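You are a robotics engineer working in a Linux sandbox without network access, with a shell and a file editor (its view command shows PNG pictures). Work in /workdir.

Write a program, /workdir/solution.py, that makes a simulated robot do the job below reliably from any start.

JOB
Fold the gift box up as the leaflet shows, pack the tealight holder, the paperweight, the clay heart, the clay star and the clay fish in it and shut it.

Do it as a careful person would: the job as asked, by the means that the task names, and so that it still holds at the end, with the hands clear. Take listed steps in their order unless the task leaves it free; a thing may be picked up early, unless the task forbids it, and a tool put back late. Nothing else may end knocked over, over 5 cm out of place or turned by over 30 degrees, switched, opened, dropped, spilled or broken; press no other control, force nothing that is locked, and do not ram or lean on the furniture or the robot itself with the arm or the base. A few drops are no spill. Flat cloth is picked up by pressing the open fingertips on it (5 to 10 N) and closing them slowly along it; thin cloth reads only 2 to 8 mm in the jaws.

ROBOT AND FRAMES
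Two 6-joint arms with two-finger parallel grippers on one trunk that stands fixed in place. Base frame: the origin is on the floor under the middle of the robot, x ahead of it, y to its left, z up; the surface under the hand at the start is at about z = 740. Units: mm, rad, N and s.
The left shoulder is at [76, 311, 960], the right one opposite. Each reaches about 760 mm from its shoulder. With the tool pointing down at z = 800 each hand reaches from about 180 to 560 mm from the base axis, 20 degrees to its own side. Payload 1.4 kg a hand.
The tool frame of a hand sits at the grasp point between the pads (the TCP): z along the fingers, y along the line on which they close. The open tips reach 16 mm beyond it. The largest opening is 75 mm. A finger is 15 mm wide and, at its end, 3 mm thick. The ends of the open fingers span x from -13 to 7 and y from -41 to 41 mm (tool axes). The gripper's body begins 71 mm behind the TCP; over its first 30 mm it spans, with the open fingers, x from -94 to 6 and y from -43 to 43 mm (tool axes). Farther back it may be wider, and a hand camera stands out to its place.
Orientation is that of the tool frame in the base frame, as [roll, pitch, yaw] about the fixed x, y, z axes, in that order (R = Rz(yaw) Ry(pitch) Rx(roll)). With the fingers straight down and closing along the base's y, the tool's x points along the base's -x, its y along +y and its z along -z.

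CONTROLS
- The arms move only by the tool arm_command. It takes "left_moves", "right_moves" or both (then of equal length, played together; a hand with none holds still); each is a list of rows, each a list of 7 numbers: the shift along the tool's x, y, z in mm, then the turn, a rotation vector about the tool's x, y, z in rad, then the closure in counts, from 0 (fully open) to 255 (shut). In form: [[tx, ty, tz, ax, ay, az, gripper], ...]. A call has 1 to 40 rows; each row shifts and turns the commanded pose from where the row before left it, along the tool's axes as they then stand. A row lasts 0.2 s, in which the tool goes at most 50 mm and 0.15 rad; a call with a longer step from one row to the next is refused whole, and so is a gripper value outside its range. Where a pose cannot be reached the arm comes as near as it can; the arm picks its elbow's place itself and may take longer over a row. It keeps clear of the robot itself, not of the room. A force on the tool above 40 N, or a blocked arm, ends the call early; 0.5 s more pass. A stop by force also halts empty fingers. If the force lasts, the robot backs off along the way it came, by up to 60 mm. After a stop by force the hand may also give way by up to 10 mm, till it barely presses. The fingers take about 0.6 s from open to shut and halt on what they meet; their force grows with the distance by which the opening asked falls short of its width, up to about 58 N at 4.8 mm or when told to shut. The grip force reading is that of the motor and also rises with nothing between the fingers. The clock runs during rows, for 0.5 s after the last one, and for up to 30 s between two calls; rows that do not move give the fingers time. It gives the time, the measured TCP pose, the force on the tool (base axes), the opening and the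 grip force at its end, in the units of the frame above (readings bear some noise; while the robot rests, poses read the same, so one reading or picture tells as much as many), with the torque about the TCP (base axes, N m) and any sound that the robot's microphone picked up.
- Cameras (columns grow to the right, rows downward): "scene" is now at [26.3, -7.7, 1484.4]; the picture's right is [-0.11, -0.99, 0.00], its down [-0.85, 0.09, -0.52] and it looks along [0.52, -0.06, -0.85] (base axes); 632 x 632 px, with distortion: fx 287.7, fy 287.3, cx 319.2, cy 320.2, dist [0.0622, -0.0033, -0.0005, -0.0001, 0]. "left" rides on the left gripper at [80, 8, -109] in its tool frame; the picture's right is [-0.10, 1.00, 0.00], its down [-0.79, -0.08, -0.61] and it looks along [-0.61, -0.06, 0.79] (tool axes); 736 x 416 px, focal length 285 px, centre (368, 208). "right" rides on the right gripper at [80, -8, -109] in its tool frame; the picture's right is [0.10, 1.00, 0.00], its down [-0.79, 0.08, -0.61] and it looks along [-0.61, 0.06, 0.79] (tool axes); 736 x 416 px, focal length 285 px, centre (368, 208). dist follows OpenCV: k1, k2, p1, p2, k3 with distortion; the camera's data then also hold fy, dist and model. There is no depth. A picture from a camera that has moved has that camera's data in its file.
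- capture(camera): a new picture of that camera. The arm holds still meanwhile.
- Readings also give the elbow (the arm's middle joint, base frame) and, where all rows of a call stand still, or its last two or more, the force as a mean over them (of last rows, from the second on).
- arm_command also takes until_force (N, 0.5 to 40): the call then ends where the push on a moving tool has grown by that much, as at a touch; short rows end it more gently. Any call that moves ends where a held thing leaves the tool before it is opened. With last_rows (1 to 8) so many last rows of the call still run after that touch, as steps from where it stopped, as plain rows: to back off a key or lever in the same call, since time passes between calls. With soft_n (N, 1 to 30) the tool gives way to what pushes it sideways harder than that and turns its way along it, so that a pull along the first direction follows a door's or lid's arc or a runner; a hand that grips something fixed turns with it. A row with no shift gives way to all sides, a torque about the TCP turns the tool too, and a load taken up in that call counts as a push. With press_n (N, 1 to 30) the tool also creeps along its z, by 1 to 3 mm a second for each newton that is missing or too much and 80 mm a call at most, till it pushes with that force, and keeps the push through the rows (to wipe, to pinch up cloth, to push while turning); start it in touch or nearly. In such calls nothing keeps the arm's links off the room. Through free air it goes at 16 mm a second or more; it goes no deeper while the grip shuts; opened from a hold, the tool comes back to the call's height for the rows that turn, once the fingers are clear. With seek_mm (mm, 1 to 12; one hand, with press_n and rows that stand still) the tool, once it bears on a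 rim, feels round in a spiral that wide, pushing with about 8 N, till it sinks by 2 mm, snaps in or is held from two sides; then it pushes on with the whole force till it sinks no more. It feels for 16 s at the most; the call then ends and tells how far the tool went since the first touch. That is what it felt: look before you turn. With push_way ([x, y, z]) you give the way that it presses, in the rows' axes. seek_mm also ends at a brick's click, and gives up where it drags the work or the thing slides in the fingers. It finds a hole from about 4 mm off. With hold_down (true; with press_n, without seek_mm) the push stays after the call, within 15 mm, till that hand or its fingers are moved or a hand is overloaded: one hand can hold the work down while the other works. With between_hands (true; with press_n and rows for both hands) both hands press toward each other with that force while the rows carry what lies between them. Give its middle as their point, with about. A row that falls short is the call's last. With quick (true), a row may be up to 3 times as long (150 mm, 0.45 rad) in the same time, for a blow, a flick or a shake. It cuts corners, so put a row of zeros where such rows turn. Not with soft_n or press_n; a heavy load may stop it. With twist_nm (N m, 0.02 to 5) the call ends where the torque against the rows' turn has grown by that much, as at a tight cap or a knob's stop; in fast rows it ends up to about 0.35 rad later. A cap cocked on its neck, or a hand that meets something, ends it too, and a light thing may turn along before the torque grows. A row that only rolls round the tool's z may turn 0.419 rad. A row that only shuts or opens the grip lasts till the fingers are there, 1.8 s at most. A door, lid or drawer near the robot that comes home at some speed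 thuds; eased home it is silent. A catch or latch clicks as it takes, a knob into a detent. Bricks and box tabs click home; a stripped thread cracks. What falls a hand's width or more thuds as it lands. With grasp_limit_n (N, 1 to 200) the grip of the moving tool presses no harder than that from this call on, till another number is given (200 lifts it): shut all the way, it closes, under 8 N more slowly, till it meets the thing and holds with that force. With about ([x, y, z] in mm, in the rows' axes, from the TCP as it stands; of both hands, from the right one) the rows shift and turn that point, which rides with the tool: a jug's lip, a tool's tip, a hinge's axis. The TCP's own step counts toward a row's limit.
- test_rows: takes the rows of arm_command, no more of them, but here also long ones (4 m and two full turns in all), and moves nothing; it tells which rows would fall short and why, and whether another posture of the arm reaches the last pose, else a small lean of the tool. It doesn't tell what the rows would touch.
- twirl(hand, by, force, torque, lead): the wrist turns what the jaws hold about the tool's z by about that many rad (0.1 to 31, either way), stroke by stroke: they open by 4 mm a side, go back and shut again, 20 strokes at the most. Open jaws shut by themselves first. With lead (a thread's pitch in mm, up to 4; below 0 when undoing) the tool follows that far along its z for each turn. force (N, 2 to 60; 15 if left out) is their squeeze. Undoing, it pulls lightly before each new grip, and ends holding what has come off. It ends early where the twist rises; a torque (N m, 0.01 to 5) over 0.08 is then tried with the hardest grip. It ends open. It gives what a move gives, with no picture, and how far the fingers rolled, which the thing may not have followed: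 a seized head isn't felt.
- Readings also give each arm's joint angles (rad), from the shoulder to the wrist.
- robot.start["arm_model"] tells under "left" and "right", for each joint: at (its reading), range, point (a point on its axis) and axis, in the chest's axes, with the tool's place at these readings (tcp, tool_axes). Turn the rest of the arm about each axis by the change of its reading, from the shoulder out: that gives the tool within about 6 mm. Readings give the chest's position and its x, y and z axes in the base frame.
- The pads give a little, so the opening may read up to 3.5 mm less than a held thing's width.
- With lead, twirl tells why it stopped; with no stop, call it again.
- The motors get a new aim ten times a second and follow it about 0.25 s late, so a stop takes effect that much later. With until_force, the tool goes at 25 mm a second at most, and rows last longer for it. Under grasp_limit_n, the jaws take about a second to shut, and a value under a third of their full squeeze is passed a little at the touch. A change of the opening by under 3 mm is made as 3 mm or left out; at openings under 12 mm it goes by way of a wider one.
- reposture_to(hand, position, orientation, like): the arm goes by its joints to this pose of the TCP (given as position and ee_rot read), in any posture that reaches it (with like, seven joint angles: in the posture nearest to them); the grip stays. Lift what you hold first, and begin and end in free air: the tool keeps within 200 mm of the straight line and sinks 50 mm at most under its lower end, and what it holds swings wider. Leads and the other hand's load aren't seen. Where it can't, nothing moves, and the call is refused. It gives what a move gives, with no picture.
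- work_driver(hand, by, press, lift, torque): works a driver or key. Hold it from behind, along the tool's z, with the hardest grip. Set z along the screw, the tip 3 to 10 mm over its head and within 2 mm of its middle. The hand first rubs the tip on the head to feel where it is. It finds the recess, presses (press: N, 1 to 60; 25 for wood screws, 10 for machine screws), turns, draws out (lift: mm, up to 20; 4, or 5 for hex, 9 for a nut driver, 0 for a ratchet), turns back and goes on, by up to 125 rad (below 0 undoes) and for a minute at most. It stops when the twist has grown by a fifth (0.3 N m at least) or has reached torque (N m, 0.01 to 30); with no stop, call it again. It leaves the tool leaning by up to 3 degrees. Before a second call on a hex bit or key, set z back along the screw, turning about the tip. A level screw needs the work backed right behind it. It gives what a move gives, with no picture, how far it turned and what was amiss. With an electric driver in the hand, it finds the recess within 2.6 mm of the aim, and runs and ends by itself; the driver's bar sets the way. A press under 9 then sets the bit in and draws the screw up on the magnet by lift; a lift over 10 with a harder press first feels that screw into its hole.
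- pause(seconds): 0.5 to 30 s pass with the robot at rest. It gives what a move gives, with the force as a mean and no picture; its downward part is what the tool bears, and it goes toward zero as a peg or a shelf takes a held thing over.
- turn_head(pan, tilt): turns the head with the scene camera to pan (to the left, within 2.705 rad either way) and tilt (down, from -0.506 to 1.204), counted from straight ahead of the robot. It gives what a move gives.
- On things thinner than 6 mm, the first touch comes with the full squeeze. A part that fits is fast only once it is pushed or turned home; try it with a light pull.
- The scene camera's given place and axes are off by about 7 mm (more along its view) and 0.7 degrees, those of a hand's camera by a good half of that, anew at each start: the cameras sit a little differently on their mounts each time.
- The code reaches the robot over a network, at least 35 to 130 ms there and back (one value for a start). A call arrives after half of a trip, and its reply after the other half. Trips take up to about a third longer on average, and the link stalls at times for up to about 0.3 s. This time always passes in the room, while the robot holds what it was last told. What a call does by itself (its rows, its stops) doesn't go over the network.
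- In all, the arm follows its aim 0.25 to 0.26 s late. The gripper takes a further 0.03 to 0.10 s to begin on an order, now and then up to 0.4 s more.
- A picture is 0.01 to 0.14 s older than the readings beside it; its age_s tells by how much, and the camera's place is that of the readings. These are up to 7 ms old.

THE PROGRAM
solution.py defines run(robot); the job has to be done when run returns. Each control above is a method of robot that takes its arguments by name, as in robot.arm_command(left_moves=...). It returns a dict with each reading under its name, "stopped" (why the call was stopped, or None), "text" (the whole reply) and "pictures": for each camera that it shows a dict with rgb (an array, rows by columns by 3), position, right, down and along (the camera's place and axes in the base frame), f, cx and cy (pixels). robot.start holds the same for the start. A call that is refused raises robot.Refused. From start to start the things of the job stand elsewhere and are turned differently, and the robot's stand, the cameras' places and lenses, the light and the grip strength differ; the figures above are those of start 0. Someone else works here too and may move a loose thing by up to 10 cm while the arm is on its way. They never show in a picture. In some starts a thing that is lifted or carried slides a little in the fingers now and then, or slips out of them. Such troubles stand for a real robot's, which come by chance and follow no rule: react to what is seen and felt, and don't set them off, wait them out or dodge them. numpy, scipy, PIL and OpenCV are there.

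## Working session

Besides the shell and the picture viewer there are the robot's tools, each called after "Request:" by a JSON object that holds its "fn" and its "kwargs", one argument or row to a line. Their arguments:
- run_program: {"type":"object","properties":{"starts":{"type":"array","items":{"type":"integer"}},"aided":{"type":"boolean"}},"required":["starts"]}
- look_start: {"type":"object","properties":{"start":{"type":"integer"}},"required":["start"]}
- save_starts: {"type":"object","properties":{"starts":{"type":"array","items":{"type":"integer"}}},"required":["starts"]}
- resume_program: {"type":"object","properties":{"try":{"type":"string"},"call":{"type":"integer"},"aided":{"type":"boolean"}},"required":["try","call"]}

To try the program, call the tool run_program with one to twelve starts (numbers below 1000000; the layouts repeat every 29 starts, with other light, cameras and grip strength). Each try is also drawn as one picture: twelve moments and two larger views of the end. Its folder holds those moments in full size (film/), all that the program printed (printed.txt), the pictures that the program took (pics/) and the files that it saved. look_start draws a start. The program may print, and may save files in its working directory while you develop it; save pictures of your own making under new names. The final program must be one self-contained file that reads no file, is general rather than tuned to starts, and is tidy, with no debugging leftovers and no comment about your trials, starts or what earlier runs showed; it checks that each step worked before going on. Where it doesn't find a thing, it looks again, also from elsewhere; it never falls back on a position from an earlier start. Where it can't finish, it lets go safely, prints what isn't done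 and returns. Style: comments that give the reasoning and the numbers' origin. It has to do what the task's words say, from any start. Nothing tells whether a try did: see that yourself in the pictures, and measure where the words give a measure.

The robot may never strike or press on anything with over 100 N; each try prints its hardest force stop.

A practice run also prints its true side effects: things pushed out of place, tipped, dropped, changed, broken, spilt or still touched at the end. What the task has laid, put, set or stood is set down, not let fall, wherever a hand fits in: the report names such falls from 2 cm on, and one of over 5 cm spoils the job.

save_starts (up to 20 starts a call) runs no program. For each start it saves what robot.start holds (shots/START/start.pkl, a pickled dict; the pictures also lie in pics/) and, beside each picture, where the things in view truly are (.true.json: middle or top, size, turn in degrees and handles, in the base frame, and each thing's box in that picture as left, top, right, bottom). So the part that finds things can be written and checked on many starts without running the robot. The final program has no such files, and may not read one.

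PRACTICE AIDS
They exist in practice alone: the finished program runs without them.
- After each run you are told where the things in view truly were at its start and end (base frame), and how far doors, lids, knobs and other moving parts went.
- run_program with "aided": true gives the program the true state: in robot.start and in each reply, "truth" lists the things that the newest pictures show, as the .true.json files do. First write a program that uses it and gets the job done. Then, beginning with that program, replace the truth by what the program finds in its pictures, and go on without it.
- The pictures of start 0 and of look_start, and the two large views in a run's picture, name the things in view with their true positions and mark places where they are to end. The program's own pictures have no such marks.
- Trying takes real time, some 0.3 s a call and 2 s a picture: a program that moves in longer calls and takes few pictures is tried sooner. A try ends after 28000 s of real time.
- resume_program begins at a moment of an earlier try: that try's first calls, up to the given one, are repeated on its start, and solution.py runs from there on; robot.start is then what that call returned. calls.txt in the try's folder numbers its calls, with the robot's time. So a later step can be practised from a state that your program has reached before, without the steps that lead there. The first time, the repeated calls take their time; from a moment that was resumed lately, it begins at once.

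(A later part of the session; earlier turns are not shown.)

```bash
cd /workdir && head -n 250 src/5fold.py
```

```text
# ------------------------------------------------------------------ the folds

# A crease that has given takes about this moment (N mm) to fold on, and springs back to
# six tenths of the angle at which it was held. So a wall that is to stand goes to 150 degrees.
MOMENT = 190.0
HOLD = 21.0          # N on the card; with the joints' friction, much more would read as an overload
MIDWAY = 10.0        # the y at which both hands reach their ears
FRONT = np.array([0, 1.0, 0])
LID = -LID_END - TOP_Y


def hold_for(name):
    """Where (best first) and with what force the other hand holds the card while a panel is pushed inward:
    in line with that push, lest the box spin, and a little against it."""
    out = PANELS[name].out
    spots = [(-out[0] * x, y) for y in ((-250, -265, -280) if name == "near wing" else (-195, -170)) for x in (15, 35)] if "wing" in name \
        else [(-out[0] * x, y) for y in (-25, -55) for x in (25, 45, 65)] if "side" in name \
        else [(x, -160 if name == "flap" else -45) for x in (0, -30, 30)]
    return spots, HOLD * (.28 * out - UP)


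def landing(aim):
    """Aims that touch down before they press; a hand that arrives with its full push would strike."""
    return [aim._replace(push=aim.push * newtons / norm(aim.push[:3])) for newtons in (0, 0, .7, 1.5, 3)] + [aim]


class Folder(Packer):
    def press_plan(self, arm, spots, force, beside, poses=(), folds={}):
        """A Plan to press the card down at one of the spots (best first) with the shut fingers, in the stance that
        keeps farthest from the other hand's Aims `beside`; also once the box has slid to `poses` or has those `folds`."""
        things, best = np.vstack([self.obstacles(), self.card_balls(folds)]), Plan(-99, -99, arm, None)
        others, commands = (self.swept(self.other(arm), beside, wound) for wound in (False, True))
        for (rank, spot), facing, (lean_x, lean_y) in product(enumerate(spots), (180, 150, 210, 120, 240), (
                (0, 10), (0, 25), (0, 35), (-18, 20), (18, 20), (-15, 33), (-30, 10))):
            aim = self.put(stance(facing, lean_x, lean_y * arm.side), np.r_[spot, CARD], force=force)
            joints = arm.solve(aim.pose)[0]
            aim = arm.lasting(aim, joints)
            aims = [aim] + [self.slid(aim, pose) for pose in poses]
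            wound, balls = arm.wound(joints, aim.push), arm.balls(joints, 0)
            # A wrist that is wound up far makes the fingertip wander, and takes from the push.
            dislike = 25 * np.abs(wound - joints)[3:].sum() + 30 * (1 - norm(aim.push[:3]) / norm(force)) + rank
            # The robot keeps its own arms apart by their commands, which lead the hands.
            margin = min(30, apart(balls, others), apart(arm.balls(wound, 0), commands) - 4, 3 * apart(balls, things),
                         3 * (balls[:, 2] - balls[:, 3] - TABLE + 10).min(), *(3 * self.table.inside(carry(a.pose, TIP)) - 20 for a in aims))
            if margin - dislike > best.score:
                margin = min(margin, 2 * self.margin(arm, aims))
                best = max(best, Plan(margin, margin - dislike, arm, aim), key=lambda plan: plan.score)
        return best

    def slid(self, aim, pose):
        motion = pose @ inv(self.box)
        return Aim(motion @ aim.pose, aim.opening, (aim.push.reshape(2, 3) @ motion[:3, :3].T).ravel())

    def press(self, arm, aim):
        self.move(arm, landing(aim), 9)

    def slide(self, goal):
        """Slides the blank to a pose. The fingertips grip the card only a little better than the table does,
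        so they turn it only when they press far apart: on its very ends, as long as those lie flat."""
        self.clear_table(goal)
        start, holds = self.box, {}
        for arm, end, flat, folded in ((self.right, "flap", -320, -235), (self.left, "top", 168, 30)):
            y = folded if self.bend_of(end) + self.angles[PANELS[end].parent] > 6 else flat
            margin, _, _, holds[arm] = self.press_plan(arm, [(x, y) for x in (0, -30, 30, 60)], -12 * UP, list(holds.values()), [goal])
            if margin < 2:
                raise Trouble(f"the {arm.name} hand has no room to slide the box")
        self.travel_together({arm: raised(aim, 10) for arm, aim in holds.items()})
        self.check_box()
        self.play({arm: self.track(arm, landing(aim), 9) for arm, aim in holds.items()})
        ways = {arm: self.slid(aim, goal).pose[:3, 3] - aim.pose[:3, 3] for arm, aim in holds.items()}
        # The table's friction takes about 5 N of each hand.
        pulls = {arm: way * min(1 / 3, 5 / (norm(way) + 1e-9)) for arm, way in ways.items()}
        shares = np.linspace(0, 1, int(max(map(norm, ways.values())) / 7) + 3)
        self.play({arm: [pushing(self.slid(aim, between(start, goal, share)), pulls[arm]) for share in shares] for arm, aim in holds.items()})
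        holds, self.box = {arm: self.slid(aim, goal) for arm, aim in holds.items()}, goal
        for _ in range(3):
            for arm in holds if _ == 2 else (): note(self, "slid", arm, holds[arm], pulls[arm])  # DEV
            pulls = {arm: arm.make_up(pulls[arm], aim, 8, np.diag([1, 1, 0])) for arm, aim in holds.items()}
            self.play({arm: self.track(arm, pushing(aim, pulls[arm]), 5) for arm, aim in holds.items()})
        self.play({arm: self.track(arm, Aim(arm.pose, 0, aim.push), 9) for arm, aim in holds.items()})
        for arm in holds:
            self.let_go(arm)

    def choose(self, planner, spots=(), force=-HOLD * UP, folds={}):
        """The planner's best Plan, and the Plan by which the other hand presses on one of the spots meanwhile."""
        plans = [max(planner(), key=lambda plan: plan.score - 100 * (plan.margin < 3))]
        if spots and plans[0].margin >= 3:
            _, _, arm, parts = plans[0]
            plans.append(self.press_plan(self.other(arm), spots, force, sum(parts, []), folds=folds))
        return min(plan.margin for plan in plans), plans

    def place_for(self, places, *task):
        """The first of the places (x, y) at which a task has 11 mm to spare, or else the best; and its margin."""
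        here, options = self.box, [(-99, 0, self.box)]
        for x, y in places:
            self.box = on_table(x, y, 0)
            if self.table.inside([x, y]) > 45 and self.table.off_leaflet(as_balls(carry(self.box, rims(self.angles)), 0)) > 3:
                options.append((self.choose(*task)[0], -len(options), self.box))
                if options[-1][0] >= 11:
                    break
        self.box = here
        return max(options)[::-2]

    def centre(self):
        """Slides the blank square and midway between the arms. It lies as near as its near side allows,
        because its far side is at the end of their reach."""
        goal = self.place_for([(x, MIDWAY) for x in range(367, 500, 5)], lambda: self.pinch_plans("near side"))[0]
        for _ in range(3):
            if np.abs(carry(inv(goal) @ self.box, OUTLINE) - OUTLINE).max() < 10:
                return
            self.attempt(lambda: self.slide(goal))

    def begin(self, *task):
        """Brings the working hand to the start of a task, and has the other hand hold the card down.
        Where the hands have little room, the box is first slid to a better place."""
        for slides in range(4):
            self.clear_table()
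            margin, (plan, *holds) = self.choose(*task)
            log("  plan", plan.arm.name, round(plan.margin, 1), round(plan.score, 1), plan.parts[0][0].pose[:3, 2], *[(round(h.margin), h.parts and carry(inv(self.box) @ h.parts.pose, TIP)) for h in holds])  # DEV
            if margin >= (7 if slides < 2 else 3) or slides == 3:
                break
            goal, better = self.place_for([(self.box[0, 3] + way * dx, MIDWAY + dy) for dy in (0, -35, 35)
                                           for dx in (0, 12, 24, 36, 50, 65, 80) for way in (-1, 1)][1:], *task)
            if better < max(3, margin + 3):
                break
            self.attempt(lambda: self.slide(goal))
        if margin < 3:
            raise Trouble("the hands have no room for the next fold")
        self.travel_together({plan.arm: plan.parts[0][0], **{hold.arm: raised(hold.parts, 10) for hold in holds}})
        self.check_box()
        for hold in holds:
            self.press(hold.arm, hold.parts)
            note(self, "hold", hold.arm, hold.parts, hold.arm.force)  # DEV
        return plan.arm, self.other(plan.arm), plan.parts

    # A flat panel offers nothing to get under. One fingertip slides along the table up to its edge, the other
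    # comes down inside its crease, and the hand nips and tips over that one. This leaves the edge some mm up.

    def pinch_plans(self, name, bias=0):
        """The hand first tips toward the nipping finger, by more than the 3 degrees that the card's thickness makes.
        `bias` adds to the tilts, for a hand that is truly a little askew."""
        hinge, out = PANELS[name].hinge * [1, 1, 0], PANELS[name].out
        spindle, inset, dip = np.cross(out, UP), 11, -7
        # The wall top and the inner wall are pinched together; they share the bend, so they tip farther.
        length, top = (INNER_EDGE - TOP_Y, 30) if name == "top" else (length_of(name), 20)
        # The jaws close only so far that a standing finger that slides stays at the crease.
        nip, shut = length + inset, length - 1
        if "side" in name:
            arm, stances = self.left, [(along, stance(90, 0, lean), (abs(lean - 10) + along / 4) / 4) for lean, along in (
                (10, 20), (0, 45), (10, 45), (20, 65), (30, 65), (-15, 45), (-25, 45))]
        elif name == "near wing":
            arm, stances = self.left, [(along, stance(90, 0, lean), (lean - 20 + along / 3) / 4) for lean in (20, 26, 32) for along in (0, 25)]
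        elif name == "far wing":
            arm, stances = self.right, [(0, stance(270, 0, lean), abs(lean + 10) / 4) for lean in (-10, 0, -20, 15)]
        else:
            arm = self.left if name == "top" else self.right
            stances = [(-20 * (name == "top"), stance(180, lean), abs(lean) / 4) for lean in (0, -12, 12)]
        for along, axes, dislike in stances:
            anchor = hinge + along * np.abs(spindle) - inset * out + CARD * UP

            def aim(tilt, press, push, opening=nip, off=0):
                """The arm pushes inward, as the standing finger alone would not hold against the nip."""
                tipped = turn(np.radians(tilt + bias) * spindle) @ axes
                if tilt < -3:
                    return self.put(tipped, anchor + (nip + off) * out - CARD * UP, nip, out, -press * UP - push * out)
                return self.put(tipped, anchor, nip, -out, -press * UP - push * out)._replace(opening=opening)

            meet = [aim(dip, press, push, off=9) for press, push in ((0, 0), (2, 0))] \
                + [aim(dip, press, push) for press, push in ((2, 3), (2, 8), (9, 3))]
            stand = [aim(*row) for row in ((dip, 8, 5.5), (dip, 7, 8), (-2.9, 7, 9), (-2, 10, 9.5), (-1.5, 13, 10), (-1, 16, 10))]
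            tip = [aim(tilt, 16, 10, shut) for tilt in [-1, -.5, 0, 1, *np.linspace(2.5, top, 11)] + [top] * 13]
            leave = [aim(top, 15, 6, OPEN), aim(top, 13, 2, OPEN), aim(top, 10, 0, OPEN), aim(.7 * top, 6, 0, OPEN), aim(top / 2, 3, 0, OPEN)]
            plan = self.rate(arm, [[raised(meet[0], 14)] + meet, stand + tip, leave], dislike)
            # The standing finger needs the table under it.
            yield plan._replace(margin=min(plan.margin, self.table.inside(carry(self.box, anchor)) - 5))

    def pinch(self, name, bias):
        arm, holder, (meet, nip, leave) = self.begin(lambda: self.pinch_plans(name, bias), *hold_for(name))
        self.move(arm, meet[1:], 5)
        note(self, "met", arm, meet[-1], tilt=True)  # DEV
        # The crease sets while it is held. A call may end on this push only where the arm is stiff enough.
        if np.allclose(arm.lasting(nip[-1]).push, nip[-1].push):
            self.play({arm: nip[:-9]}, grasp_limit_n=9)
            self.wait(6 if name == "top" else 3)
            note(self, "waited", arm, nip[-1], tilt=True)  # DEV
            nip = []
        self.play({arm: nip + leave}, grasp_limit_n=9)
        self.let_go(arm)
        self.let_go(holder)

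    def arc_plans(self, name, angle):
        """A finger's flat inner face gets under the raised edge and folds the panel over.
        The finger must not overhang the panel, or it would press the edge down."""
        panel, length = PANELS[name], length_of(name)
        out, rest = panel.out, max(self.angles[name], 8)
        # A side takes more at the end, where its ears meet the walls.
        forces = [6, 5, 4.3, 4.3, 6, 7] if "side" in name else [5.5, 4.5, 3.8, 3.9, 4, 4]
        if "side" in name:
            arm, hinge = self.left, panel.hinge + [0, 20, 0]
            stances = [(stance(90, outward * out[0], lean), abs(outward - 4) / 3 + abs(lean - 22) / 3)
                       for outward in (4, 0, 10) for lean in (22, 12, 30)]
        elif "wing" in name:
            arm, hinge = self.left if name == "near wing" else self.right, panel.hinge + [0, 15, 0]
            stances = [(stance(180 - 90 * arm.side, outward * out[0], lean * arm.side), (15 - outward) / 4 + abs(lean - 26) / 3)
                       for outward in (15, 9, 4) for lean in (29, 22, 12)]
        else:
            arm, hinge = self.right, panel.hinge
            stances = [(stance(180, lean_x, -5), abs(lean_x) / 3) for lean_x in (0, -15, 12)]
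        for axes, dislike in stances:
            def aim(x, z, opening, push=(0, 0, 0)):
                return self.put(axes, hinge + x * out + z * UP, opening, out, push)

            lift, fold, radius = [aim(length + 7, 25, OPEN), aim(length + 7, 0, OPEN)], [], length - 13
            bite = min(length * np.sin(np.radians(rest)), 11)
            lift.append(aim(length * np.cos(np.radians(rest)), 0, OPEN, -3 * out))
            for a in np.radians(np.arange(rest, 42, 5)):
                lift.append(aim(length * np.cos(a), length * np.sin(a) - bite, OPEN, -7 * out))
            for a in np.arange(angle, max(44, rest), -3)[::-1]:
                c, s = np.cos(np.radians(a)), np.sin(np.radians(a))
                force = np.interp(a, [50, 75, 90, 130, 140, 150], forces) * np.clip((a - rest) / 35, .2, 1)
                opening = np.interp(a, [40, 80], [OPEN, 34])
                if a < 90:
                    fold.append(aim(length * c + s, length * s - 14, opening, force * (.5 * c * UP - out)))
                else:
                    fold.append(aim(radius * c + s, radius * s - c, opening, force * (c * UP - s * out)))
            end = length * np.cos(np.radians(.55 * angle)) + 10
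            yield self.rate(arm, [lift, fold, [aim(min(-12, end - 26), length - 8, 34), aim(end, length - 5, 34), aim(end, length + 25, 34)]], dislike)

    def follow(self, arm, holder, aims, out):
        """Pushes a panel through close-set Aims. The aim keeps a little ahead of where the fingertip has got to,
        and the push grows or eases by how it keeps up. An aim far ahead would draw it down toward the crease."""
        def tip(pose, opening):
            return carry(pose, tip_of(pose[:3, :3], out, opening))

        across, held = np.outer(out, out) + np.outer(UP, UP), carry(holder.pose, TIP)
        tips, at, gain, aside, stuck = np.array([tip(aim.pose, aim.opening) for aim in aims]), 0, 1.0, np.zeros(3), 0
        while at < len(aims) - 2 and stuck < 6:
            ahead = min(at + 4, len(aims) - 1)
            # The holding finger tells how far the box has slid.
            slid = (carry(holder.pose, TIP) - held) @ out * out
            aim = Aim(frame(origin=slid) @ aims[ahead].pose, aims[ahead].opening, gain * aims[at + 1].push)
            self.move(arm, pushing(aim, aside), 8)
            misses = (tips + slid - tip(arm.pose, arm.gap)) @ across
            now = norm(misses, axis=1).argmin()
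            log(f"    follow {len(aims) - 1 - now} gain {gain:.2f} miss {misses[now] @ self.box[:3, :3]} slid {slid @ out:.1f}", changes(self))  # DEV
            gain = np.clip(gain + .05 * (ahead - now - 1), .6, 1.5)
            aside = np.clip(aside + .12 * misses[now], -2.5, 2.5)
            at, stuck = max(at, now), 0 if now > at else stuck + 1
```

```bash
cd /workdir && tail -n +251 src/5fold.py
```

```text
    def arc(self, name, angle, dwell):
        arm, holder, (lift, fold, leave) = self.begin(lambda: self.arc_plans(name, angle), *hold_for(name))
        self.move(arm, lift[1:], 10)
        self.follow(arm, holder, fold, self.box[:3, :3] @ PANELS[name].out)
        self.wait(dwell)
        note(self, "dwelt", arm, fold[-1])  # DEV
        self.move(arm, leave, 14)
        self.let_go(holder)

    def bend_of(self, name):
        return self.angles[name] + self.angles["inner"] * (name == "top")

    def lift_edge(self, name):
        """Pinches a panel until its edge is up. A flat one reads up to 3 degrees, and a finger needs 6."""
        guesses = [dict.fromkeys(("top", "inner") if name == "top" else (name,), angle) for angle in (0, 4, 8, 16, 26, 40)]
        if self.bend_of(name) > 17:
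            return
        for bias in (0, -1.5, 1.5, -3, 0, -1.5, 1.5):
            self.attempt(lambda: self.pinch(name, bias), guesses)
            if self.bend_of(name) > (8 if name == "top" else 6):
                return
        raise Trouble(f"the edge of the {name} does not come up")

    def achieve(self, goal, done, action, guesses, edge=None):
        """Repeats an action until the picture shows its goal."""
        for attempt in range(5):
            if edge:
                self.lift_edge(edge)
            self.attempt(lambda: action(attempt), guesses)
            if done(attempt):
                return
        raise Trouble(f"could not {goal}")

    def fold_up(self, name, angle, enough):
        """Folds a side, a wing or the flap. A crease sets further the longer it is held."""
        self.achieve(f"fold the {name} up", lambda attempt: self.angles[name] > enough - 2 * attempt,
                     lambda attempt: self.arc(name, angle, (14 if "side" in name else 5) + 4 * attempt),
                     [{name: a} for a in range(0, 111, 5)], name)

    def ear_plans(self, arm, ear, angle):
        """The jaws take an ear flat and the hand rolls about its crease."""
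        panel, rest, start = PANELS[ear], self.angles[PANELS[ear].parent], self.angles[ear]
        upright = panel_pose(ear, {ear: 0, panel.parent: 90})[:3, :3]
        for facing, lean in ((0, 22), (0, 10), (180, 0), (180, -15)):
            grip = stance(90 * panel.out[1] + facing, 0, lean * panel.out[1])

            def aim(a, opening, side=85, twist=None):
                axes = panel_pose(ear, {ear: a if twist is None else twist, panel.parent: 85})[:3, :3] @ upright.T @ grip
                tip = carry(panel_pose(ear, {ear: a, panel.parent: side}), panel.hinge + 38 * panel.out + 2 * PANELS[panel.parent].out)
                return Aim(self.box @ frame(axes, tip - axes @ TIP), opening)

            # Coming in already turned ahead saves the wrist some of its roll.
            for ahead in (0, 15, 30):
                astride = aim(start, 50, rest, start + ahead)
                take = [raised(astride, 45), astride, aim(start, 25, (rest + 85) / 2, start + ahead), aim(start + ahead, 0)]
                roll = [aim(a, 0) for a in np.linspace(start + ahead, angle, 13)]
                leave = [aim(a, 0) for a in np.linspace(angle, 90, 4)] + [aim(88, 30), aim(88, 30, rest), raised(aim(88, 30, rest), 45)]
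                yield self.rate(arm, [take, roll, leave], .15 * ahead)

    def fold_ear(self, ear):
        """An ear that stays out would stand edge-on against its wall as that rises."""
        front = "front" in ear

        def action(attempt):
            arm, holder, (take, roll, leave) = self.begin(
                lambda: self.ear_plans(self.left if front else self.right, ear, 148 + 4 * attempt if front else 162),
                [(0, -200), (0, -160)] if front else [(0, 112), (0, 70)])
            self.move(arm, take[1:] + take[-1:] * 4, 12, grasp_limit_n=30)
            self.move(arm, roll, 10)
            self.wait(5 + 3 * attempt)
            note(self, "dwelt", arm, roll[-1])  # DEV
            self.move(arm, leave, 12)
            self.let_go(holder)

        side = PANELS[ear].parent
        self.achieve(f"fold the {ear} in", lambda attempt: self.angles[ear] > (68 if front else 76) - 2 * attempt, action,
                     [{ear: a, side: self.angles[side]} for a in range(-15, 111, 5)])

    # The double front wall: its top crease is folded over while the wall still lies flat, the wall is
    # hoisted by the inner wall that then stands, and one hand rolls both in until the tabs click.

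    @staticmethod
    def inner_wall(angle, reach):
        return underside("inner", reach, -5, top=angle - min(angle / 2, 8), inner=min(angle / 2, 8))

    def prise_plans(self):
        """Of two creases so close together, one takes all the bend. A push along the card favours the inner one,
        so a slanting finger gets under the edge and lifts it squarely."""
        length, finger = length_of("inner"), about("x", -45)[:, 2]
        for lean_x in (0, -12, 12):
            def aim(place, push=(0, 0, 0)):
                return self.put(stance(180, 0, 45) @ about("y", lean_x), place, 28, FRONT, push)

            foot, lift = np.array([-5, INNER_EDGE, 2]), []
            # A slanting finger that is pressed on the table jams, so it is pressed only under a low edge.
            down = np.interp(self.bend_of("top"), [9, 14], [-2.5, -.5]) * UP
            under = [aim(foot + 10 * FRONT + 25 * UP), aim(foot + 8 * FRONT), aim(foot + 8 * FRONT, down),
                     aim(foot - 10 * FRONT, down - 2 * FRONT), aim(foot - 12 * FRONT, -2 * FRONT)]
            for angle in (22, 30, 38, 46, 56, 66, 76):
                # The edge rides on the finger's face until the card is as steep as that.
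                point, onward, inward = self.inner_wall(angle, length)
                lift.append(aim(point - 16 * (finger if angle < 45 else onward), MOMENT / 45 * min(1, (angle - 10) / 20) * inward))
            leave = [aim(self.inner_wall(angle, length - 16)[0]) for angle in (76, 55, 35)]
            yield self.rate(self.left, [under, lift, leave + [Aim(leave[-1].pose @ frame(origin=[0, 0, -35]), 28)]], abs(lean_x) / 3)

    def prise_top(self):
        arm, holder, (under, lift, leave) = self.begin(self.prise_plans, [(x, 108) for x in (-15, -5, -25)])
        self.move(arm, under[1:], 3)
        note(self, "under", arm, under[-1])  # DEV
        self.steer(arm, lift, 3, self.box[:3, 0])
        self.wait(3)
        self.move(arm, leave, 14)
        self.let_go(holder)

    def crease_plans(self):
        length, rest = length_of("inner"), self.bend_of("top")
        for lean_x in (0, -15, 12):
            def aim(place, push=(0, 0, 0)):
                return self.put(stance(180, lean_x, 28), place + TIP_THICK * FRONT, force=push)

            fold, finger = [], about("x", -19)[:, 2]      # the finger's face is 9 degrees steeper than the hand
            for angle in np.linspace(min(rest, 50), 155, 9):
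                point, onward, inward = self.inner_wall(angle, length)
                # While the card overhangs, a level push leaves the front wall lying.
                way = inward if angle > 90 else unit(inward - FRONT)
                fold.append(aim(point - 15 * (finger if angle < 71 else onward), MOMENT / (length - 15 * (angle > 71)) * np.clip((angle - rest) / 35, 0, 1) * way))
            behind = Aim(frame(origin=12 * self.box[:3, 1]) @ fold[0].pose, 0)
            leave = [aim(self.inner_wall(a, length - 15)[0]) for a in np.linspace(155, 70, 4)] + [aim(self.inner_wall(70, length + 25)[0] + 5 * FRONT)]
            yield self.rate(self.left, [[raised(behind, 30), behind], fold, leave], abs(lean_x) / 3)

    def crease_top(self):
        arm, holder, (behind, fold, leave) = self.begin(self.crease_plans, *hold_for("top"))
        self.move(arm, behind[1], 12)
        self.steer(arm, fold, 3.5, self.box[:3, 0])
        self.wait(4)
        note(self, "dwelt", arm, fold[-1])  # DEV
        self.move(arm, leave, 14)
        self.let_go(holder)

    def hoist_plans(self):
        for lean_x in (0, -15, 12):
            def aim(front, slope, opening, push=0):
                pose = panel_pose("inner", {"front": front, "top": slope - front - 10, "inner": 10})
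                axes = about("x", slope - 90) @ stance(180, lean_x)
                tip = carry(pose, [-6, INNER_EDGE - 24, CARD / 2])
                inward = self.box[:3, :3] @ underside("front", 0, front=front)[2]
                return Aim(self.box @ frame(axes, tip - axes @ TIP), opening, np.r_[push * inward, 0, 0, 0])

            take = [raised(aim(0, 90, 60), 40), aim(0, 90, 60), aim(0, 90, 30)] + [aim(0, 90, 0)] * 4
            hoist = [aim(a, 90 + .6 * a, 0, 3.5) for a in np.linspace(8, 46, 5)]
            drop = [aim(25, 115, 0), aim(25, 115, 40), aim(25, 115, 40), raised(aim(25, 115, 40), 40)]
            yield self.rate(self.left, [take, hoist, drop], abs(lean_x) / 3)

    def hoist_front(self):
        arm, holder, (take, hoist, drop) = self.begin(self.hoist_plans, *hold_for("top"))
        self.move(arm, take[1:], 12, grasp_limit_n=30)
        self.move(arm, hoist, 8)
        self.wait(5)
        note(self, "dwelt", arm, hoist[-1])  # DEV
        self.move(arm, drop, 12)
        self.let_go(holder)

    def roll_plans(self):
        def aim(y, z, lean, opening, push=(0, 0, 0), press=0):
            """The outer fingertip at (y, z) pushes the wall; the inner one presses the inner wall down."""
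            axes = stance(180, 0, lean)
            aim = self.put(axes, np.array([-6, y, z]), opening, FRONT, push)
            return aim._replace(push=aim.push + self.put(axes, 0, opening, -FRONT, -press * UP).push)

        rise = []
        for angle in (30, 45, 62, 76, 88):
            # The wall's edge first rides on the finger's face; from 62 degrees on the fingertip pushes.
            reach = 51 if angle < 62 else 35
            point, _, inward = underside("front", reach, front=angle)
            point = point - (angle < 62) * 16 * about("x", -28)[:, 2]
            rise.append(aim(point[1], point[2], 28, OPEN, np.interp(angle, [30, 55], [60, 170]) / reach * inward))
        # The jaws close over the inner wall's end, come upright and go down; low down they snap the tabs home.
        roll = [aim(88, z, lean, opening, -push * FRONT, press) for z, lean, opening, push, press in (
            (36, 40, OPEN, 4, 0), (36, 40, 48, 4, 0), (36, 30, 48, 3.5, 1), (36, 21, 48, 2, 4), (36, 11, 44, 1, 5.5),
            (32, 2, 42, 1.5, 5), (25, 0, 38, 1, 7), (16, 0, 33, 1, 7), (6, 0, 33, 1, 6), (6, 0, 33, 2, 2))]
        snap = [aim(88, 7, 0, max(gap, 10), -2 * FRONT)._replace(opening=gap) for gap in (28, 24, 20, 16, 12, 8, 0, 0) for _ in range(3)]
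        leave = [raised(Aim(snap[-1].pose, opening), height) for opening, height in ((35, 30), (60, 80))]
        if self.angles["front"] > 76:
            yield self.rate(self.left, [[raised(roll[4], 45), roll[4]], [], roll[5:], snap, leave])
        else:
            yield self.rate(self.left, [[aim(165, 70, 28, OPEN), aim(148, 7, 28, OPEN)], rise, roll, snap, leave])

    def roll_front(self):
        arm, holder, (under, rise, roll, snap, leave) = self.begin(self.roll_plans, *hold_for("top"))
        self.move(arm, under[1:], 14)
        self.steer(arm, rise, 2.5, self.box[:3, 0])
        self.steer(arm, roll, 4, self.box[:3, 0], 5)
        self.clicked = False
        for press in (2, 4, 6):
            self.move(arm, snap, 5, grasp_limit_n=200)
            note(self, "snap", arm, snap[-1])  # DEV
            # A hard grip holds the tabs up over their slots. In a light one they sink in, helped by the pads.
            self.move(arm, [pushing(snap[-1], -press * UP)] * 6, 5, grasp_limit_n=6)
            self.wait(2)
            note(self, "sunk", arm, snap[-1])  # DEV
            self.move(arm, [Aim(snap[-1].pose, 30)] * 8, 12, grasp_limit_n=200)
            note(self, "opened", arm, snap[-1])  # DEV
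            if self.clicked:
                break
        self.move(arm, leave, 12)
        self.let_go(holder)

    def fold_front(self):
        def latched():
            """Tabs that stand beside their slots look the same; only their click tells."""
            return self.clicked and self.angles["front"] > 76 and self.bend_of("top") > 135

        loose = [{"front": front, "top": top, "inner": inner} for front in (0, 12, 24, 36, 50, 62) for top in (0, 20, 35, 50, 65, 80, 95)
                 for inner in (10, 45)[:1 + (top > 60)]] + [{"front": 89.5, "top": 88, "inner": 91}]
        for _ in range(10):
            bent = self.bend_of("top")
            if bent < 28:
                self.lift_edge("top")
            self.attempt(self.prise_top if bent < 28 else self.crease_top if bent < 70
                         else self.hoist_front if self.angles["front"] < 13 else self.roll_front, loose)
            if latched():
                # The tabs square the box up.
                self.angles.update({name: 89.6 for name in PANELS if "side" in name or "front" in name}, top=88, inner=91)
                return
        raise Trouble("the front wall's tabs do not click home")
```

```bash
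cd /workdir && cat src/6lid.py src/7main.py src/dev.py; cat tmp/mock.py tmp/off.py tmp/ed.py dev/s dev/o
```

```text
# -------------------------------------------------------------------- the lid

class Job(Folder):
    def touch(self, axes, place, force=(0, 0, 0), opening=0.0):
        """The Aim that has the point between the fingertips at a place."""
        return pushing(Aim(self.box @ frame(axes, place - axes @ TIP), opening), self.box[:3, :3] @ force)

    def lid_push(self, first, last):
        """Aims that come from behind and push the lid on; the angles are those of back wall and lid together."""
        axes, lid = stance(180, -15, -40), min(self.angles["lid"], first)

        def aim(total, off=0):
            back = min(total - lid, 90)
            if total < 58:
                # The lid still overhangs, so its end rides on the finger's side.
                point, _, inward = underside("lid", LID, back=back, lid=total - back)
                point, reach = point + 24 * axes[:, 2] - 6 * axes[:, 1], LID
            else:
                # The fingertip moves toward the crease to leave the lid's end to the other hand.
                reach = np.interp(total, [95, 125], [140, 100])
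                point, _, inward = underside("lid", reach, back=back, lid=total - back)
                point = point - 1.5 * inward
            return self.touch(axes, point - off * FRONT, (off == 0) * MOMENT / reach * inward)

        return [aim(first, 60), aim(first, 25)], [aim(total) for total in np.linspace(first, last, int((last - first) / 9) + 2)]

    def back_plans(self):
        """The jaws take the flap flat and hoist the lid by it; then the fingertips can push from behind."""
        def aim(back, flap, opening, off=0):
            point, onward, inward = underside("flap", 20, back=back, flap=flap)
            axes = about("x", 90 - back - max(flap, 60)) @ stance(180, -25)
            return self.touch(axes, point + CARD / 2 * inward + off * onward, opening=opening)

        rest = self.angles["flap"]
        take = [aim(0, rest, 50, 45), aim(0, rest, 50), aim(0, rest, 25)] + [aim(0, 60, 0)] * 4
        hoist = [aim(back, 60, 0) for back in np.linspace(6, 50, 8)]
        drop = [aim(24, 60, 0), aim(24, 60, 50), aim(24, 60, 50), aim(24, 60, 50, 45)]
        near, push = self.lid_push(max(17, self.angles["back"] + self.angles["lid"]), 108)
        leave = [Aim(aim.pose, 0) for aim in sum(self.lid_push(55, 108), [])[::-1]]
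        plan = self.rate(self.right, [near] * int(self.angles["back"] > 12) + [take, hoist, drop, near, push, leave])
        # Once the lid is up, the box cannot be slid any more; so there has to be room to shut it, too.
        yield plan._replace(margin=min(plan.margin, self.rate(self.right, self.lid_push(108, 140)).margin, self.choose(self.tuck_plans)[0]))

    def raise_back(self, attempt):
        # The left hand holds the floor down at the three spots that are farthest from the items.
        items = np.vstack([item_balls(item) for item in self.items.values()])
        spots = sorted(product(range(-45, 46, 15), range(-10, 41, 10)),
                       key=lambda spot: -min(22, apart(as_balls([carry(self.box, [*spot, 13])], 0), items)) + norm(np.subtract(spot, (0, 30))) / 20)
        arm, holder, (*_, take, hoist, drop, near, push, leave) = self.begin(self.back_plans, spots[:3], -14 * UP, {"back": 90, "lid": 20})
        if self.angles["back"] <= 12:
            self.move(arm, take[1:], 12, grasp_limit_n=30)
            self.move(arm, hoist, 12)
            self.wait(3)
            self.move(arm, drop, 14)
            self.angles.update(back=14, lid=4)
            self.travel(arm, near[0])
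        self.move(arm, near[1:], 14)
        self.move(arm, push, 10)
        self.wait(3)
        note(self, "pushed", arm, push[-1])  # DEV
        self.move(arm, leave, 20)
        self.angles.update(back=42, lid=6)
        self.let_go(holder)

    def straddle(self, lean, lid, flap, off=0.0):
        """The Aim that has one fingertip on the flap, with the push that both creases take, and the
        other just over the lid, so that the lid cannot slip up and away."""
        reach = 27
        upper, _, down = underside("lid", LID - 20, back=90, lid=lid)
        lower, onward, inward = underside("flap", reach, back=90, lid=lid, flap=flap)
        upper = upper - np.interp(flap, [50, 90], [9, 4]) * down
        axes = stance(180, 0, np.degrees(np.arctan2(upper[2] - lower[2], lower[1] - upper[1]))) @ about("y", lean)
        push = MOMENT / reach * np.clip((flap - 35) / 55, 0, .9)
        drag = (MOMENT - push * (reach + LID * np.cos(np.radians(flap)))) / (LID * np.sin(np.radians(flap)))
        return self.put(axes, lower - off * axes[:, 2], norm(lower - upper), FRONT, (off == 0) * (push * inward + drag * onward))

    def tuck_plans(self, bend=103):
        """The left hand's part in shutting the lid. From 97 degrees on, the flap's edge clears the front wall;
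        bent much farther, the flap would lose the spring that holds the lid shut."""
        flap, steep, top = np.clip(self.angles["flap"], 40, 70), stance(180, 0, 45), np.array([0, 80.5, 54])
        # High up, the hand reaches far only with its wrist leaning toward the robot.
        for lean in (0, -12, -24):
            def flush(lid, lean_y, opening, force):
                point, _, inward = underside("lid", LID - 24, back=90, lid=lid)
                return self.put(stance(180, 0, lean_y) @ about("y", lean), point, opening, -FRONT, force * inward)

            hover = self.straddle(lean, 48, flap, 25)
            hold = [self.touch(steep, top + 12 * UP), self.touch(steep, top, -14 * UP)]
            rise = [self.touch(steep, top + 5 * UP), self.touch(steep, top + [0, 45, 20]),
                    self.touch(stance(180, lean, 25), top + [0, 60, 120], opening=hover.opening), hover]
            meet = [self.straddle(lean, 48, flap), self.straddle(lean, 56, flap + 8)]
            tuck = [self.straddle(lean, lid, angle) for lid, angle in (
                (59, max(62, flap + 12)), (61, 78), (63, 90), (65, bend - 3), (68, bend), (71, bend), (74, bend), (78, bend - 2))]
            home = [flush(78, 28, 45, 3), flush(79, 18, 60, 3), flush(80, 8, OPEN, 3.5), flush(86, 8, OPEN, 3.5), flush(90, 8, OPEN, 3.5)]
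            yield self.rate(self.left, [hold, rise[:3], rise[3:], meet, tuck, home], abs(lean) / 3)

    def shut_lid(self, attempt):
        """The right hand pushes the lid over while the left holds the front wall. The left then takes the lid
        over by its flap, and the right backs the box up while the flap is bent in behind the front wall."""
        left, right = self.left, self.right
        hold, rise, hover, meet, tuck, home = self.choose(lambda: self.tuck_plans(103 + 3 * attempt))[1][0].parts
        near, push = self.lid_push(max(50, self.angles["back"] + self.angles["lid"]), 140)
        self.travel_together({left: hold[0], right: near[0]})
        self.check_box()
        self.press(left, hold[1])
        self.move(right, near[1:], 14)
        self.move(right, push, 10)
        note(self, "pushed", right, push[-1])  # DEV
        self.move(left, rise + hover, 16)
        self.move(left, meet, 7)
        note(self, "met", left, meet[-1])  # DEV
        planned, behind, wall = self.box, stance(180, -15, -40), np.array([0, -90, 47.])
        backing = self.touch(behind, wall)
        self.move(right, [self.touch(behind, np.array(place)) for place in ([0, -60, 135.], [0, -115, 90.], wall - 25 * FRONT)]
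                  + [pushing(backing, 1.5 * self.box[:3, 1])], 14)

        def backed(aim, step):
            """The right hand meets the left one's push, and tells where the box has got to."""
            push = max(1, -aim.push[:3] @ self.box[:3, 1])
            self.play({left: self.track(left, aim, step), right: self.track(right, pushing(backing, push * self.box[:3, 1]), step)})
            self.box = self.box @ frame(origin=(carry(inv(self.box) @ right.pose, TIP)[1] - wall[1]) * FRONT)

        def followed(aim):
            return aim._replace(pose=self.box @ inv(planned) @ aim.pose)

        extra = np.zeros(3)
        for aim in tuck:
            backed(pushing(followed(aim), extra), 4)
            extra = left.make_up(extra, followed(aim), 3, np.diag([0, 1, 1]))
            note(self, "tuck", left, followed(aim), extra)  # DEV
        backed(Aim(left.aim, left.opening, .7 * home[0].push), 6)
        self.move(left, [followed(aim) for aim in home[:-1]], 5)
        self.press_home(followed(home[-1]))
        self.move(right, self.touch(behind, wall + [0, -25, 20]), 10)
        self.let_go(left)

    def press_home(self, flush):
        """The wings and the flap rub, so the push grows until the lid is level with the walls."""
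        for force in (0, 2, 4, 6, 8, 11):
            self.move(self.left, [pushing(flush, -force * UP)] * 3, 5)
            note(self, "home", self.left, flush)  # DEV
            if self.left.miss(flush)[2] > -1:
                break
        self.wait(3)
        self.angles.update(back=88, lid=92, flap=88)

    def press_lid(self):
        flush = self.choose(self.tuck_plans)[1][0].parts[-1][-1]
        self.travel(self.left, raised(flush, 60))
        self.check_box()
        self.move(self.left, Aim(flush.pose, OPEN), 6)
        self.press_home(flush)
        self.let_go(self.left)

    def shut(self):
        def total():
            return self.angles["back"] + self.angles["lid"]

        def action(attempt):
            if total() > 160:
                self.press_lid()
            elif self.angles["lid"] < 40:
                self.shut_lid(attempt)
            else:
                raise Trouble("the lid has sprung open")

        ajar = [{"back": back, "lid": lid, "flap": flap} for back, lid in (
            (0, 0), (14, 4), (28, 5), (40, 7), (6, 32), (48, 20), (48, 34), (48, 52), (70, 55), (85, 65), (88, 78)) for flap in (20, 55)]
        self.achieve("fold the back wall up", lambda attempt: self.angles["back"] > 25, self.raise_back, ajar[:12])
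        self.achieve("shut the lid", lambda attempt: self.angles["back"] > 80 and total() > 177.5 and self.misfit < .015,
                     action, ajar[6:] + [{"back": 88, "lid": 92, "flap": 88}])

    def steps(self):
        """The leaflet's steps in their order. The items go in before the back wall comes up, as the lid
        would then stand in their way."""
        steps = [("find the blank", self.survey)]
        steps += [(f"find the {arm.name} arm's errors", partial(self.calibrate, arm)) for arm in self.arms.values()]
        steps += [("look at the blank", self.look), ("slide the blank into reach", self.centre)]
        steps += [(f"fold the {name} up", partial(self.fold_up, name, 150, 76)) for name in ("near side", "far side")]
        steps += [(f"fold the {side} {end} ear in", partial(self.fold_ear, f"{side} {end} ear"))
                  for end in ("front", "back") for side in ("near", "far")]
        steps += [("roll the front wall", self.fold_front)]
        # The wings lean in, so that they find their way; the flap stays springy, so that it holds the lid shut.
        steps += [(f"fold the {name} up", partial(self.fold_up, name, angle, enough))
                  for name, angle, enough in (("far wing", 158, 88), ("near wing", 158, 86), ("flap", 95, 35))]
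        steps += [(f"pack the {name}", partial(self.pack, name)) for name in ITEMS]
        return steps + [("shut the box", self.shut)]


def run(robot):
    job = Job(robot)
    steps = job.steps()
    for index, (name, step) in enumerate(steps):
        try:
            step()
        except (Trouble, robot.Refused) as trouble:
            job.retreat()
            print(f"Gave up: {trouble}. Not done: " + "; ".join(name for name, _ in steps[index:]) + ".")
            return
    print("The box is folded, packed and shut.")


import pickle, glob, os, builtins, time, traceback
np.set_printoptions(precision=1, suppress=True, linewidth=170)
LOG = []
def log(*a):
    with open('out.txt', 'a') as f: builtins.print(*a, file=f)
LONG = {'right side': 'near side', 'left side': 'far side', 'right front ear': 'near front ear', 'left front ear': 'far front ear', 'right back ear': 'near back ear', 'left back ear': 'far back ear', 'front wall': 'front', 'wall top': 'top', 'inner wall': 'inner', 'back wall': 'back', 'lid': 'lid', 'lid flap': 'flap', 'right lid wing': 'near wing', 'left lid wing': 'far wing'}
def print(*a): pass
def ab(n): return ''.join(w[0] for w in n.split()) if ' ' in n else n
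def th_of(reply): return {t['name']: t for t in reply.get('truth', [])}
def ang(reply): return {LONG[k[9:]]: t['now'] for k, t in th_of(reply).items() if 'now' in t}
def keep(j, camera, reply):
    j.shot = reply
    LOG.append((camera, dict(box=j.box, angles=dict(j.angles), cam=j.scene_camera, state={a.name: (a.pose @ a.mount) for a in j.arms.values()}), reply))
def true_box(j, reply):
    b = th_of(reply).get('gift box')
    if not b: return ''
    if not hasattr(j, 'off'): j.off = j.box[:2, 3] - b['centre'][:2]
    return f"err {j.box[:2, 3] - j.off - b['centre'][:2]} {(np.degrees(yaw_of(j.box)) - b['yaw']) % 360 - 180:.1f}" + (f" tilt {b['tilt']}" if b['tilt'] else '')
def true_item(j, name):
    t = th_of(j.shot).get(name)
    return t and hasattr(j, 'off') and f"err {j.items[name].middle[:2] - j.off - t['centre'][:2]}"
def seen(j, loose, misfit):
    A = ang(j.shot)
    log(f" look {j.reply['time']:.0f} box {j.box[:2, 3]} {np.degrees(yaw_of(j.box)):.1f}", true_box(j, j.shot), f"fit {misfit:.3f}", *[f"{ab(n)}={j.angles[n]:.0f}({A.get(n, '')})" for n in loose], 'no:' + ','.join(n[-5:] for n in ITEMS if n not in j.items) if len(j.items) < 5 else '')
def changes(j):
    A = ang(j.reply); old = getattr(j, 'last_ang', {}); j.last_ang = {**old, **A}
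    return ' '.join(f"{ab(n)}={v}" for n, v in A.items() if abs(v - old.get(n, 0)) > 1.5)
def note(j, what, arm, aim, extra=None, tilt=False):
    A = ang(j.reply); old = getattr(j, 'last_ang', {}); j.last_ang = {**old, **A}
    miss = arm.miss(aim) @ j.box[:3, :3]
    if what == 'hover' and norm(miss) < 6: return
    log(f"    {what} {arm.name[0]} miss {miss}", '' if extra is None else f"x {extra @ j.box[:3, :3]}", f"gap {arm.gap} {arm.squeeze}", f"tilt {np.degrees(turn_of(aim.pose[:3, :3] @ arm.pose[:3, :3].T)) @ j.box[:3, :3]}" if tilt else '', *[f"{ab(n)}={v}" for n, v in A.items() if abs(v - old.get(n, 0)) > 1.5], true_box(j, j.reply) if what in ('tuck', 'dwelt', 'met', 'pushed', 'home') else '', f"y {j.box[1, 3]:.0f}" if what in ('tuck', 'home') else '')
class Counting:
    def __init__(s, robot): s.r = robot; s.n = 0; s.start = robot.start; s.Refused = robot.Refused
    def __getattr__(s, k):
        f = getattr(s.r, k)
        def g(*a, **kw):
            s.n += 1; return f(*a, **kw)
        return g
def mark(j, index):
    d = {k: v for k, v in j.__dict__.items() if k not in ('robot', 'reply', 'shot', 'left', 'right', 'arms', 'parked', 'table', 'items')}
    d.update(items={n: tuple(i) for n, i in j.items.items()}, arms={n: a.__dict__ for n, a in j.arms.items()}, parked=[a.name for a in j.parked], table=j.table and j.table.__dict__, calls=j.robot.n)
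    pickle.dump(d, open(f'state_{index}.pkl', 'wb'))
def load(j, run, index):
    d = pickle.load(open(glob.glob(f'/workdir/runs/{run}*/state_{index}.pkl')[0], 'rb'))
    for n, a in d.pop('arms').items(): j.arms[n].__dict__.update(a)
    j.items = {n: Item(*i) for n, i in d.pop('items').items()}
    j.parked = {j.arms[n] for n in d.pop('parked')}; j.table = Table.__new__(Table); j.table.__dict__.update(d.pop('table')); j.table.__dict__.setdefault('leaflet', on_table(600, 143, 0)); j.table.__dict__.setdefault('half_width', 212); j.robot.n = d.pop('calls'); j.__dict__.update(d)
def run(robot):
    j = Job(Counting(robot)); steps = j.steps(); t0 = time.time()
    if FROM: load(j, *FROM)
    try:
        for index, (name, step) in list(enumerate(steps))[FROM[1] if FROM else 0:UPTO]:
            mark(j, index); log(f"== {index} {name} (call {j.robot.n}, {j.reply['time']:.0f} s, real {time.time() - t0:.0f}, near {getattr(j, 'nearest', 0):.0f})"); j.nearest = 999
            step()
        mark(j, index + 1); log(f"== DONE call {j.robot.n} real {time.time() - t0:.0f}")
    except Exception as e:
        log('== FAILED', repr(e) if isinstance(e, Trouble) else traceback.format_exc()[-900:])
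    pickle.dump(LOG, open('log.pkl', 'wb'))
"""Offline dry run of the planners on all layouts: ideal arms, ideal outcomes."""
import sys, pickle, glob, json, time, traceback
src = ''.join(open(f).read() for f in sorted(glob.glob('/workdir/src/[1-6]*.py')))
OUT=[]
def log(*a): OUT.append(' '.join(str(x) for x in a))
def note(*a,**k): pass
def changes(*a): return ''
def keep(*a): pass
def seen(*a): pass
def true_item(*a): return ''
exec(compile(src,'sol','exec')); open('/workdir/tmp/sol_cat.py','w').write(src)
np.set_printoptions(precision=1,suppress=True,linewidth=200)
LAY=pickle.load(open('/workdir/tmp/layouts2.pkl','rb'))
def shape(name,yaw):
    g=np.stack(np.meshgrid(*[np.arange(-40,40.1,1.5)]*2),-1).reshape(-1,2); x,y=g.T; r=np.hypot(x,y); t=np.arctan2(y,x)
    m={'tealight holder':r<27.5,'paperweight':r<24.5,'clay heart':(r<22),'clay star':r<19+6*np.cos(5*t),'clay fish':(x/31)**2+(y/14)**2<1}[name]
    return g[m]@about('z',yaw)[:2,:2].T
class Fake:
    class Refused(Exception): pass
    def __init__(s,start): s.start=start; s.t=0; s.n=0; s.held={}
    def rep(s,rows=0):
        s.t+=.5+.2*rows; s.n+=1
        r=dict(time=s.t,text='time',stopped=None)
        for a in s.job.arms.values():
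            p=a.chain(a.aim_joints)[0]; n=a.name
            gap=max(a.opening,s.held.get(a,0))
            r.update({n+'_joint angles':np.insert(a.aim_joints,2,0),n+'_position':p[:3,3],n+'_ee_rot':Rotation.from_matrix(p[:3,:3]).as_euler('xyz'),n+'_finger_gap':gap,n+'_ft_force':[0,0,0],n+'_finger_force':10*(gap>a.opening)})
        return r
    def arm_command(s,left_moves=(),right_moves=(),**k): return s.rep(max(len(left_moves),len(right_moves)))
    def pause(s,seconds): s.t+=seconds; return s.rep()
    def turn_head(s,**k): return s.rep()
    def reposture_to(s,**k): return s.rep()
class M(Job):
    def survey(s):
        v=View(s.robot.start['pictures']['scene']); f=find_blank(v); L=s.L
        s.box=on_table(L['box'][0],L['box'][1],np.radians(L['box'][2]))
        s.table=Table.__new__(Table); s.table.rim=np.array(s.table.cells([(L['edge'],-620),(L['edge'],620),(L['edge']+560,620),(L['edge']+560,-620)]),np.float32)
        s.table.leaflet=on_table(L['leaf'],np.mean(L['leafy']),0); s.table.half_width=212
        s.items={k:Item(np.array([p[0],p[1],TABLE]),shape(k,p[2])) for k,p in L['items'].items()}
        s.park()
    def calibrate(s,arm):
        for pose in s.viewpoints(arm): s.travel(arm,Aim(pose,OPEN))
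        s.park(arm)
    def look(s,g=None): s.park()
    def box_moved(s): return False
    def rake(s,name):
        super().rake(name); i=s.items[name]; a=s.left if i.middle[1]>0 else s.right; s.items[name]=i._replace(middle=i.middle+70*unit((a.points[0]-i.middle)*[1,1,0])); s.last=None; log('  SLIDE rake',name)
    def picture(s,c): return None
    def view(s,a=None): return None
    def find(s,view,name,near=None): return s.items[name]
    def pinch(s,name,level):
        s.robot.held={a:58 if name=='top' else length_of(name) for a in s.arms.values()}; s.robot.held={a:v+8 for a,v in s.robot.held.items()}
        s.robot.held={(s.right if name in ('far wing','flap') else s.left):s.robot.held[s.left]}
        try: super().pinch(name,level)
        finally: s.robot.held={}
    def arc(s,name,angle,*a): super().arc(name,angle,*a); s.angles[name]={150:84,158:93,95:52}.get(angle,88)
    def fold_ear(s,ear):
        s.ear=ear; super().fold_ear(ear)
    def attempt(s,action,g=({},)):
        super().attempt(action,g)
        if getattr(s,'ear',None) in g[0]: s.angles[s.ear]=85
    def prise_top(s): super().prise_top(); s.angles.update(top=32,inner=8)
    def crease_top(s): super().crease_top(); s.angles.update(top=80,inner=12)
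    def hoist_front(s): super().hoist_front(); s.angles.update(front=24)
    def roll_front(s): super().roll_front(); s.angles.update(front=89,top=88,inner=91)
    def shut_lid(s,a): super().shut_lid(a)
    def slide(s,goal):
        log('  SLIDE',goal[:2,3]); b=s.box; super().slide(goal)
        for k,i in s.items.items():
            if i.middle[2]>TABLE: s.items[k]=i._replace(middle=carry(goal@inv(b),i.middle))
    def plan_move(s,name,*a):
        s.last=r=super().plan_move(name,*a); s.robot.held={r[0].arm:r[0].parts[1]}; return r
    def shift(s,name,outline,boxed=False):
        try: super().shift(name,outline,boxed)
        finally: s.robot.held={}
        if not s.last: return
        plan,place=s.last; m=place.pose@inv(plan.parts[0].pose); i=s.items[name]
        s.items[name]=Item(carry(m,i.middle),i.footprint@m[:2,:2].T); log('  SHIFT',name,i.middle[:2],'->',s.items[name].middle[:2],'tilt',round(np.degrees(np.arccos(min(1,-place.pose[2,2])))))
RealView=View
def View(p,c=None): return RealView(p,c) if p is not None else None
def print(*a): log('PRINT',*a)
import builtins
def go(n,verbose,upto=None,skip=()):
    OUT.clear(); f=Fake(pickle.load(open(f'/workdir/shots/{n}/start.pkl','rb'))); j=M(f); f.job=j; j.L=LAY[n]; t0=time.time()
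    try:
        for i,(name,step) in list(enumerate(j.steps()))[:upto]:
            if i in skip: continue
            log(f'== {i} {name} t {f.t:.0f} calls {f.n} cpu {time.time()-t0:.0f} near {getattr(j,"nearest",0):.0f}'); j.nearest=999; step()
        res='OK'
    except Trouble as e: res=f'FAIL at {name}: {e}'
    except Exception: res=traceback.format_exc()[-700:]
    builtins.print(n,LAY[n]['box'],LAY[n]['edge'],LAY[n]['leaf'],res,f't {f.t:.0f} cpu {time.time()-t0:.0f}',flush=True)
    for l in OUT:
        if verbose or any(k in l for k in ('SLIDE','TROUBLE','!!','near -')) or 'SHIFT' in l and not l.endswith('tilt 0'): builtins.print('   ',l,flush=True)
    return j
if __name__=='__main__':
    v=sys.argv[1]=='v'
    for n in sys.argv[2:]: go(int(n),v)
"""helpers: a Job rebuilt offline from a state file"""
import pickle, glob, sys
src = ''.join(open(f).read() for f in sorted(glob.glob('/workdir/src/[1-6]*.py'))) + open('/workdir/src/dev.py').read().replace('def print(*a): pass','')
exec(compile(src,'sol','exec'))
def log(*a): print(*a)
class R0:
    class Refused(Exception): pass
    def __init__(s): s.start=pickle.load(open(sorted(glob.glob('/workdir/shots/*/start.pkl'))[0],'rb')); s.n=0
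def job(run,index):
    j=Job(R0()); load(j,run,index); return j
def lead(arm,aim):
    q=arm.solve(aim.pose,None,aim.push)[0]; w=arm.wound(q,aim.push)-q; sh=norm(arm.lasting(aim).push)/(norm(aim.push)+1e-9); a,b=arm.chain(q)[0],arm.chain(q+w)[0]
    return f"dist {norm(a[:3,3]-b[:3,3]):.0f} ang {norm(turn_of(inv(a)@b)):.2f} share {sh:.2f} lead {np.round(w*100)} q {np.round(q*10)}"

def sub(f,a,b,c=1):
    f='/workdir/src/'+f; s=open(f).read(); assert a in s,(f,a[:60]); open(f,'w').write(s.replace(a,b) if c==0 else s.replace(a,b,c))
def span(f,a,b,new):
    f='/workdir/src/'+f; s=open(f).read(); i=s.index(a); k=s.index(b,i) if b else len(s); open(f,'w').write(s[:i]+new+s[k:])
#!/usr/bin/env python
"""s RUN: one summary per start"""
import sys, glob, re
for d in sorted(glob.glob(f'/workdir/runs/{sys.argv[1]}*'), key=lambda d: int(d.split('start')[1])):
    try: L = open(d + '/out.txt').read().split('\n')
    except OSError: print(d, 'no log'); continue
    out, step, looks, times = [], None, {}, ''
    for l in L:
        m = re.match(r'== (\d+) .*call (\d+), (\d+) s, real (\d+), near (-?\d+)', l)
        if m:
            if int(m[5]) < 0: out.append(f'{step}:near{m[5]}')
            step = int(m[1]); looks[step] = 0; times = f'{m[3]}s/{m[4]}r'
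        elif l.startswith(' look'):
            looks[step] += 1
            e = re.search(r'err \[ *(-?[\d.]+) +(-?[\d.]+) *\] (-?[\d.]+)', l)
            if e and (max(abs(float(e[1])), abs(float(e[2]))) > 3 or abs(float(e[3])) > 2.5): out.append(f'{step}:err{e[1]},{e[2]},{e[3]}')
        elif l.startswith('TROUBLE'): out.append(f'{step}:T[{l[8:48]}]')
        elif '!! miss' in l: out.append(f'{step}:miss')
        elif 'thud' in l: out.append(f'{step}:thud')
        elif 'left the tool' in l: out.append(f'{step}:left')
        elif l.startswith('== '): out.append(l[3:130])
    o = []
    for x in out:
        if o and o[-1][0] == x: o[-1][1] += 1
        else: o.append([x, 1])
    usual = {3: 1, 4: 1, 5: 2, 6: 2, 11: 5, 12: 2, 13: 2, 14: 2, 20: 2}
    print(d.split('_')[-1], times, 'looks', ' '.join(f'{k}:{v}' for k, v in looks.items() if k > 2 and v != usual.get(k, 1)), '|', ' '.join(x + (f'x{n}' if n > 1 else '') for x, n in o[:14] + o[14:][-1:]))
#!/bin/bash
# o [RUN]: dev log of the last (or given) run
if [ -n "$1" ]; then d=$(ls -d /workdir/runs/$1* | tail -1); else d=$(ls -d /workdir/runs/* | tail -1); fi; date +%H:%M; cat $d/out.txt; tail -8 $d/printed.txt
```

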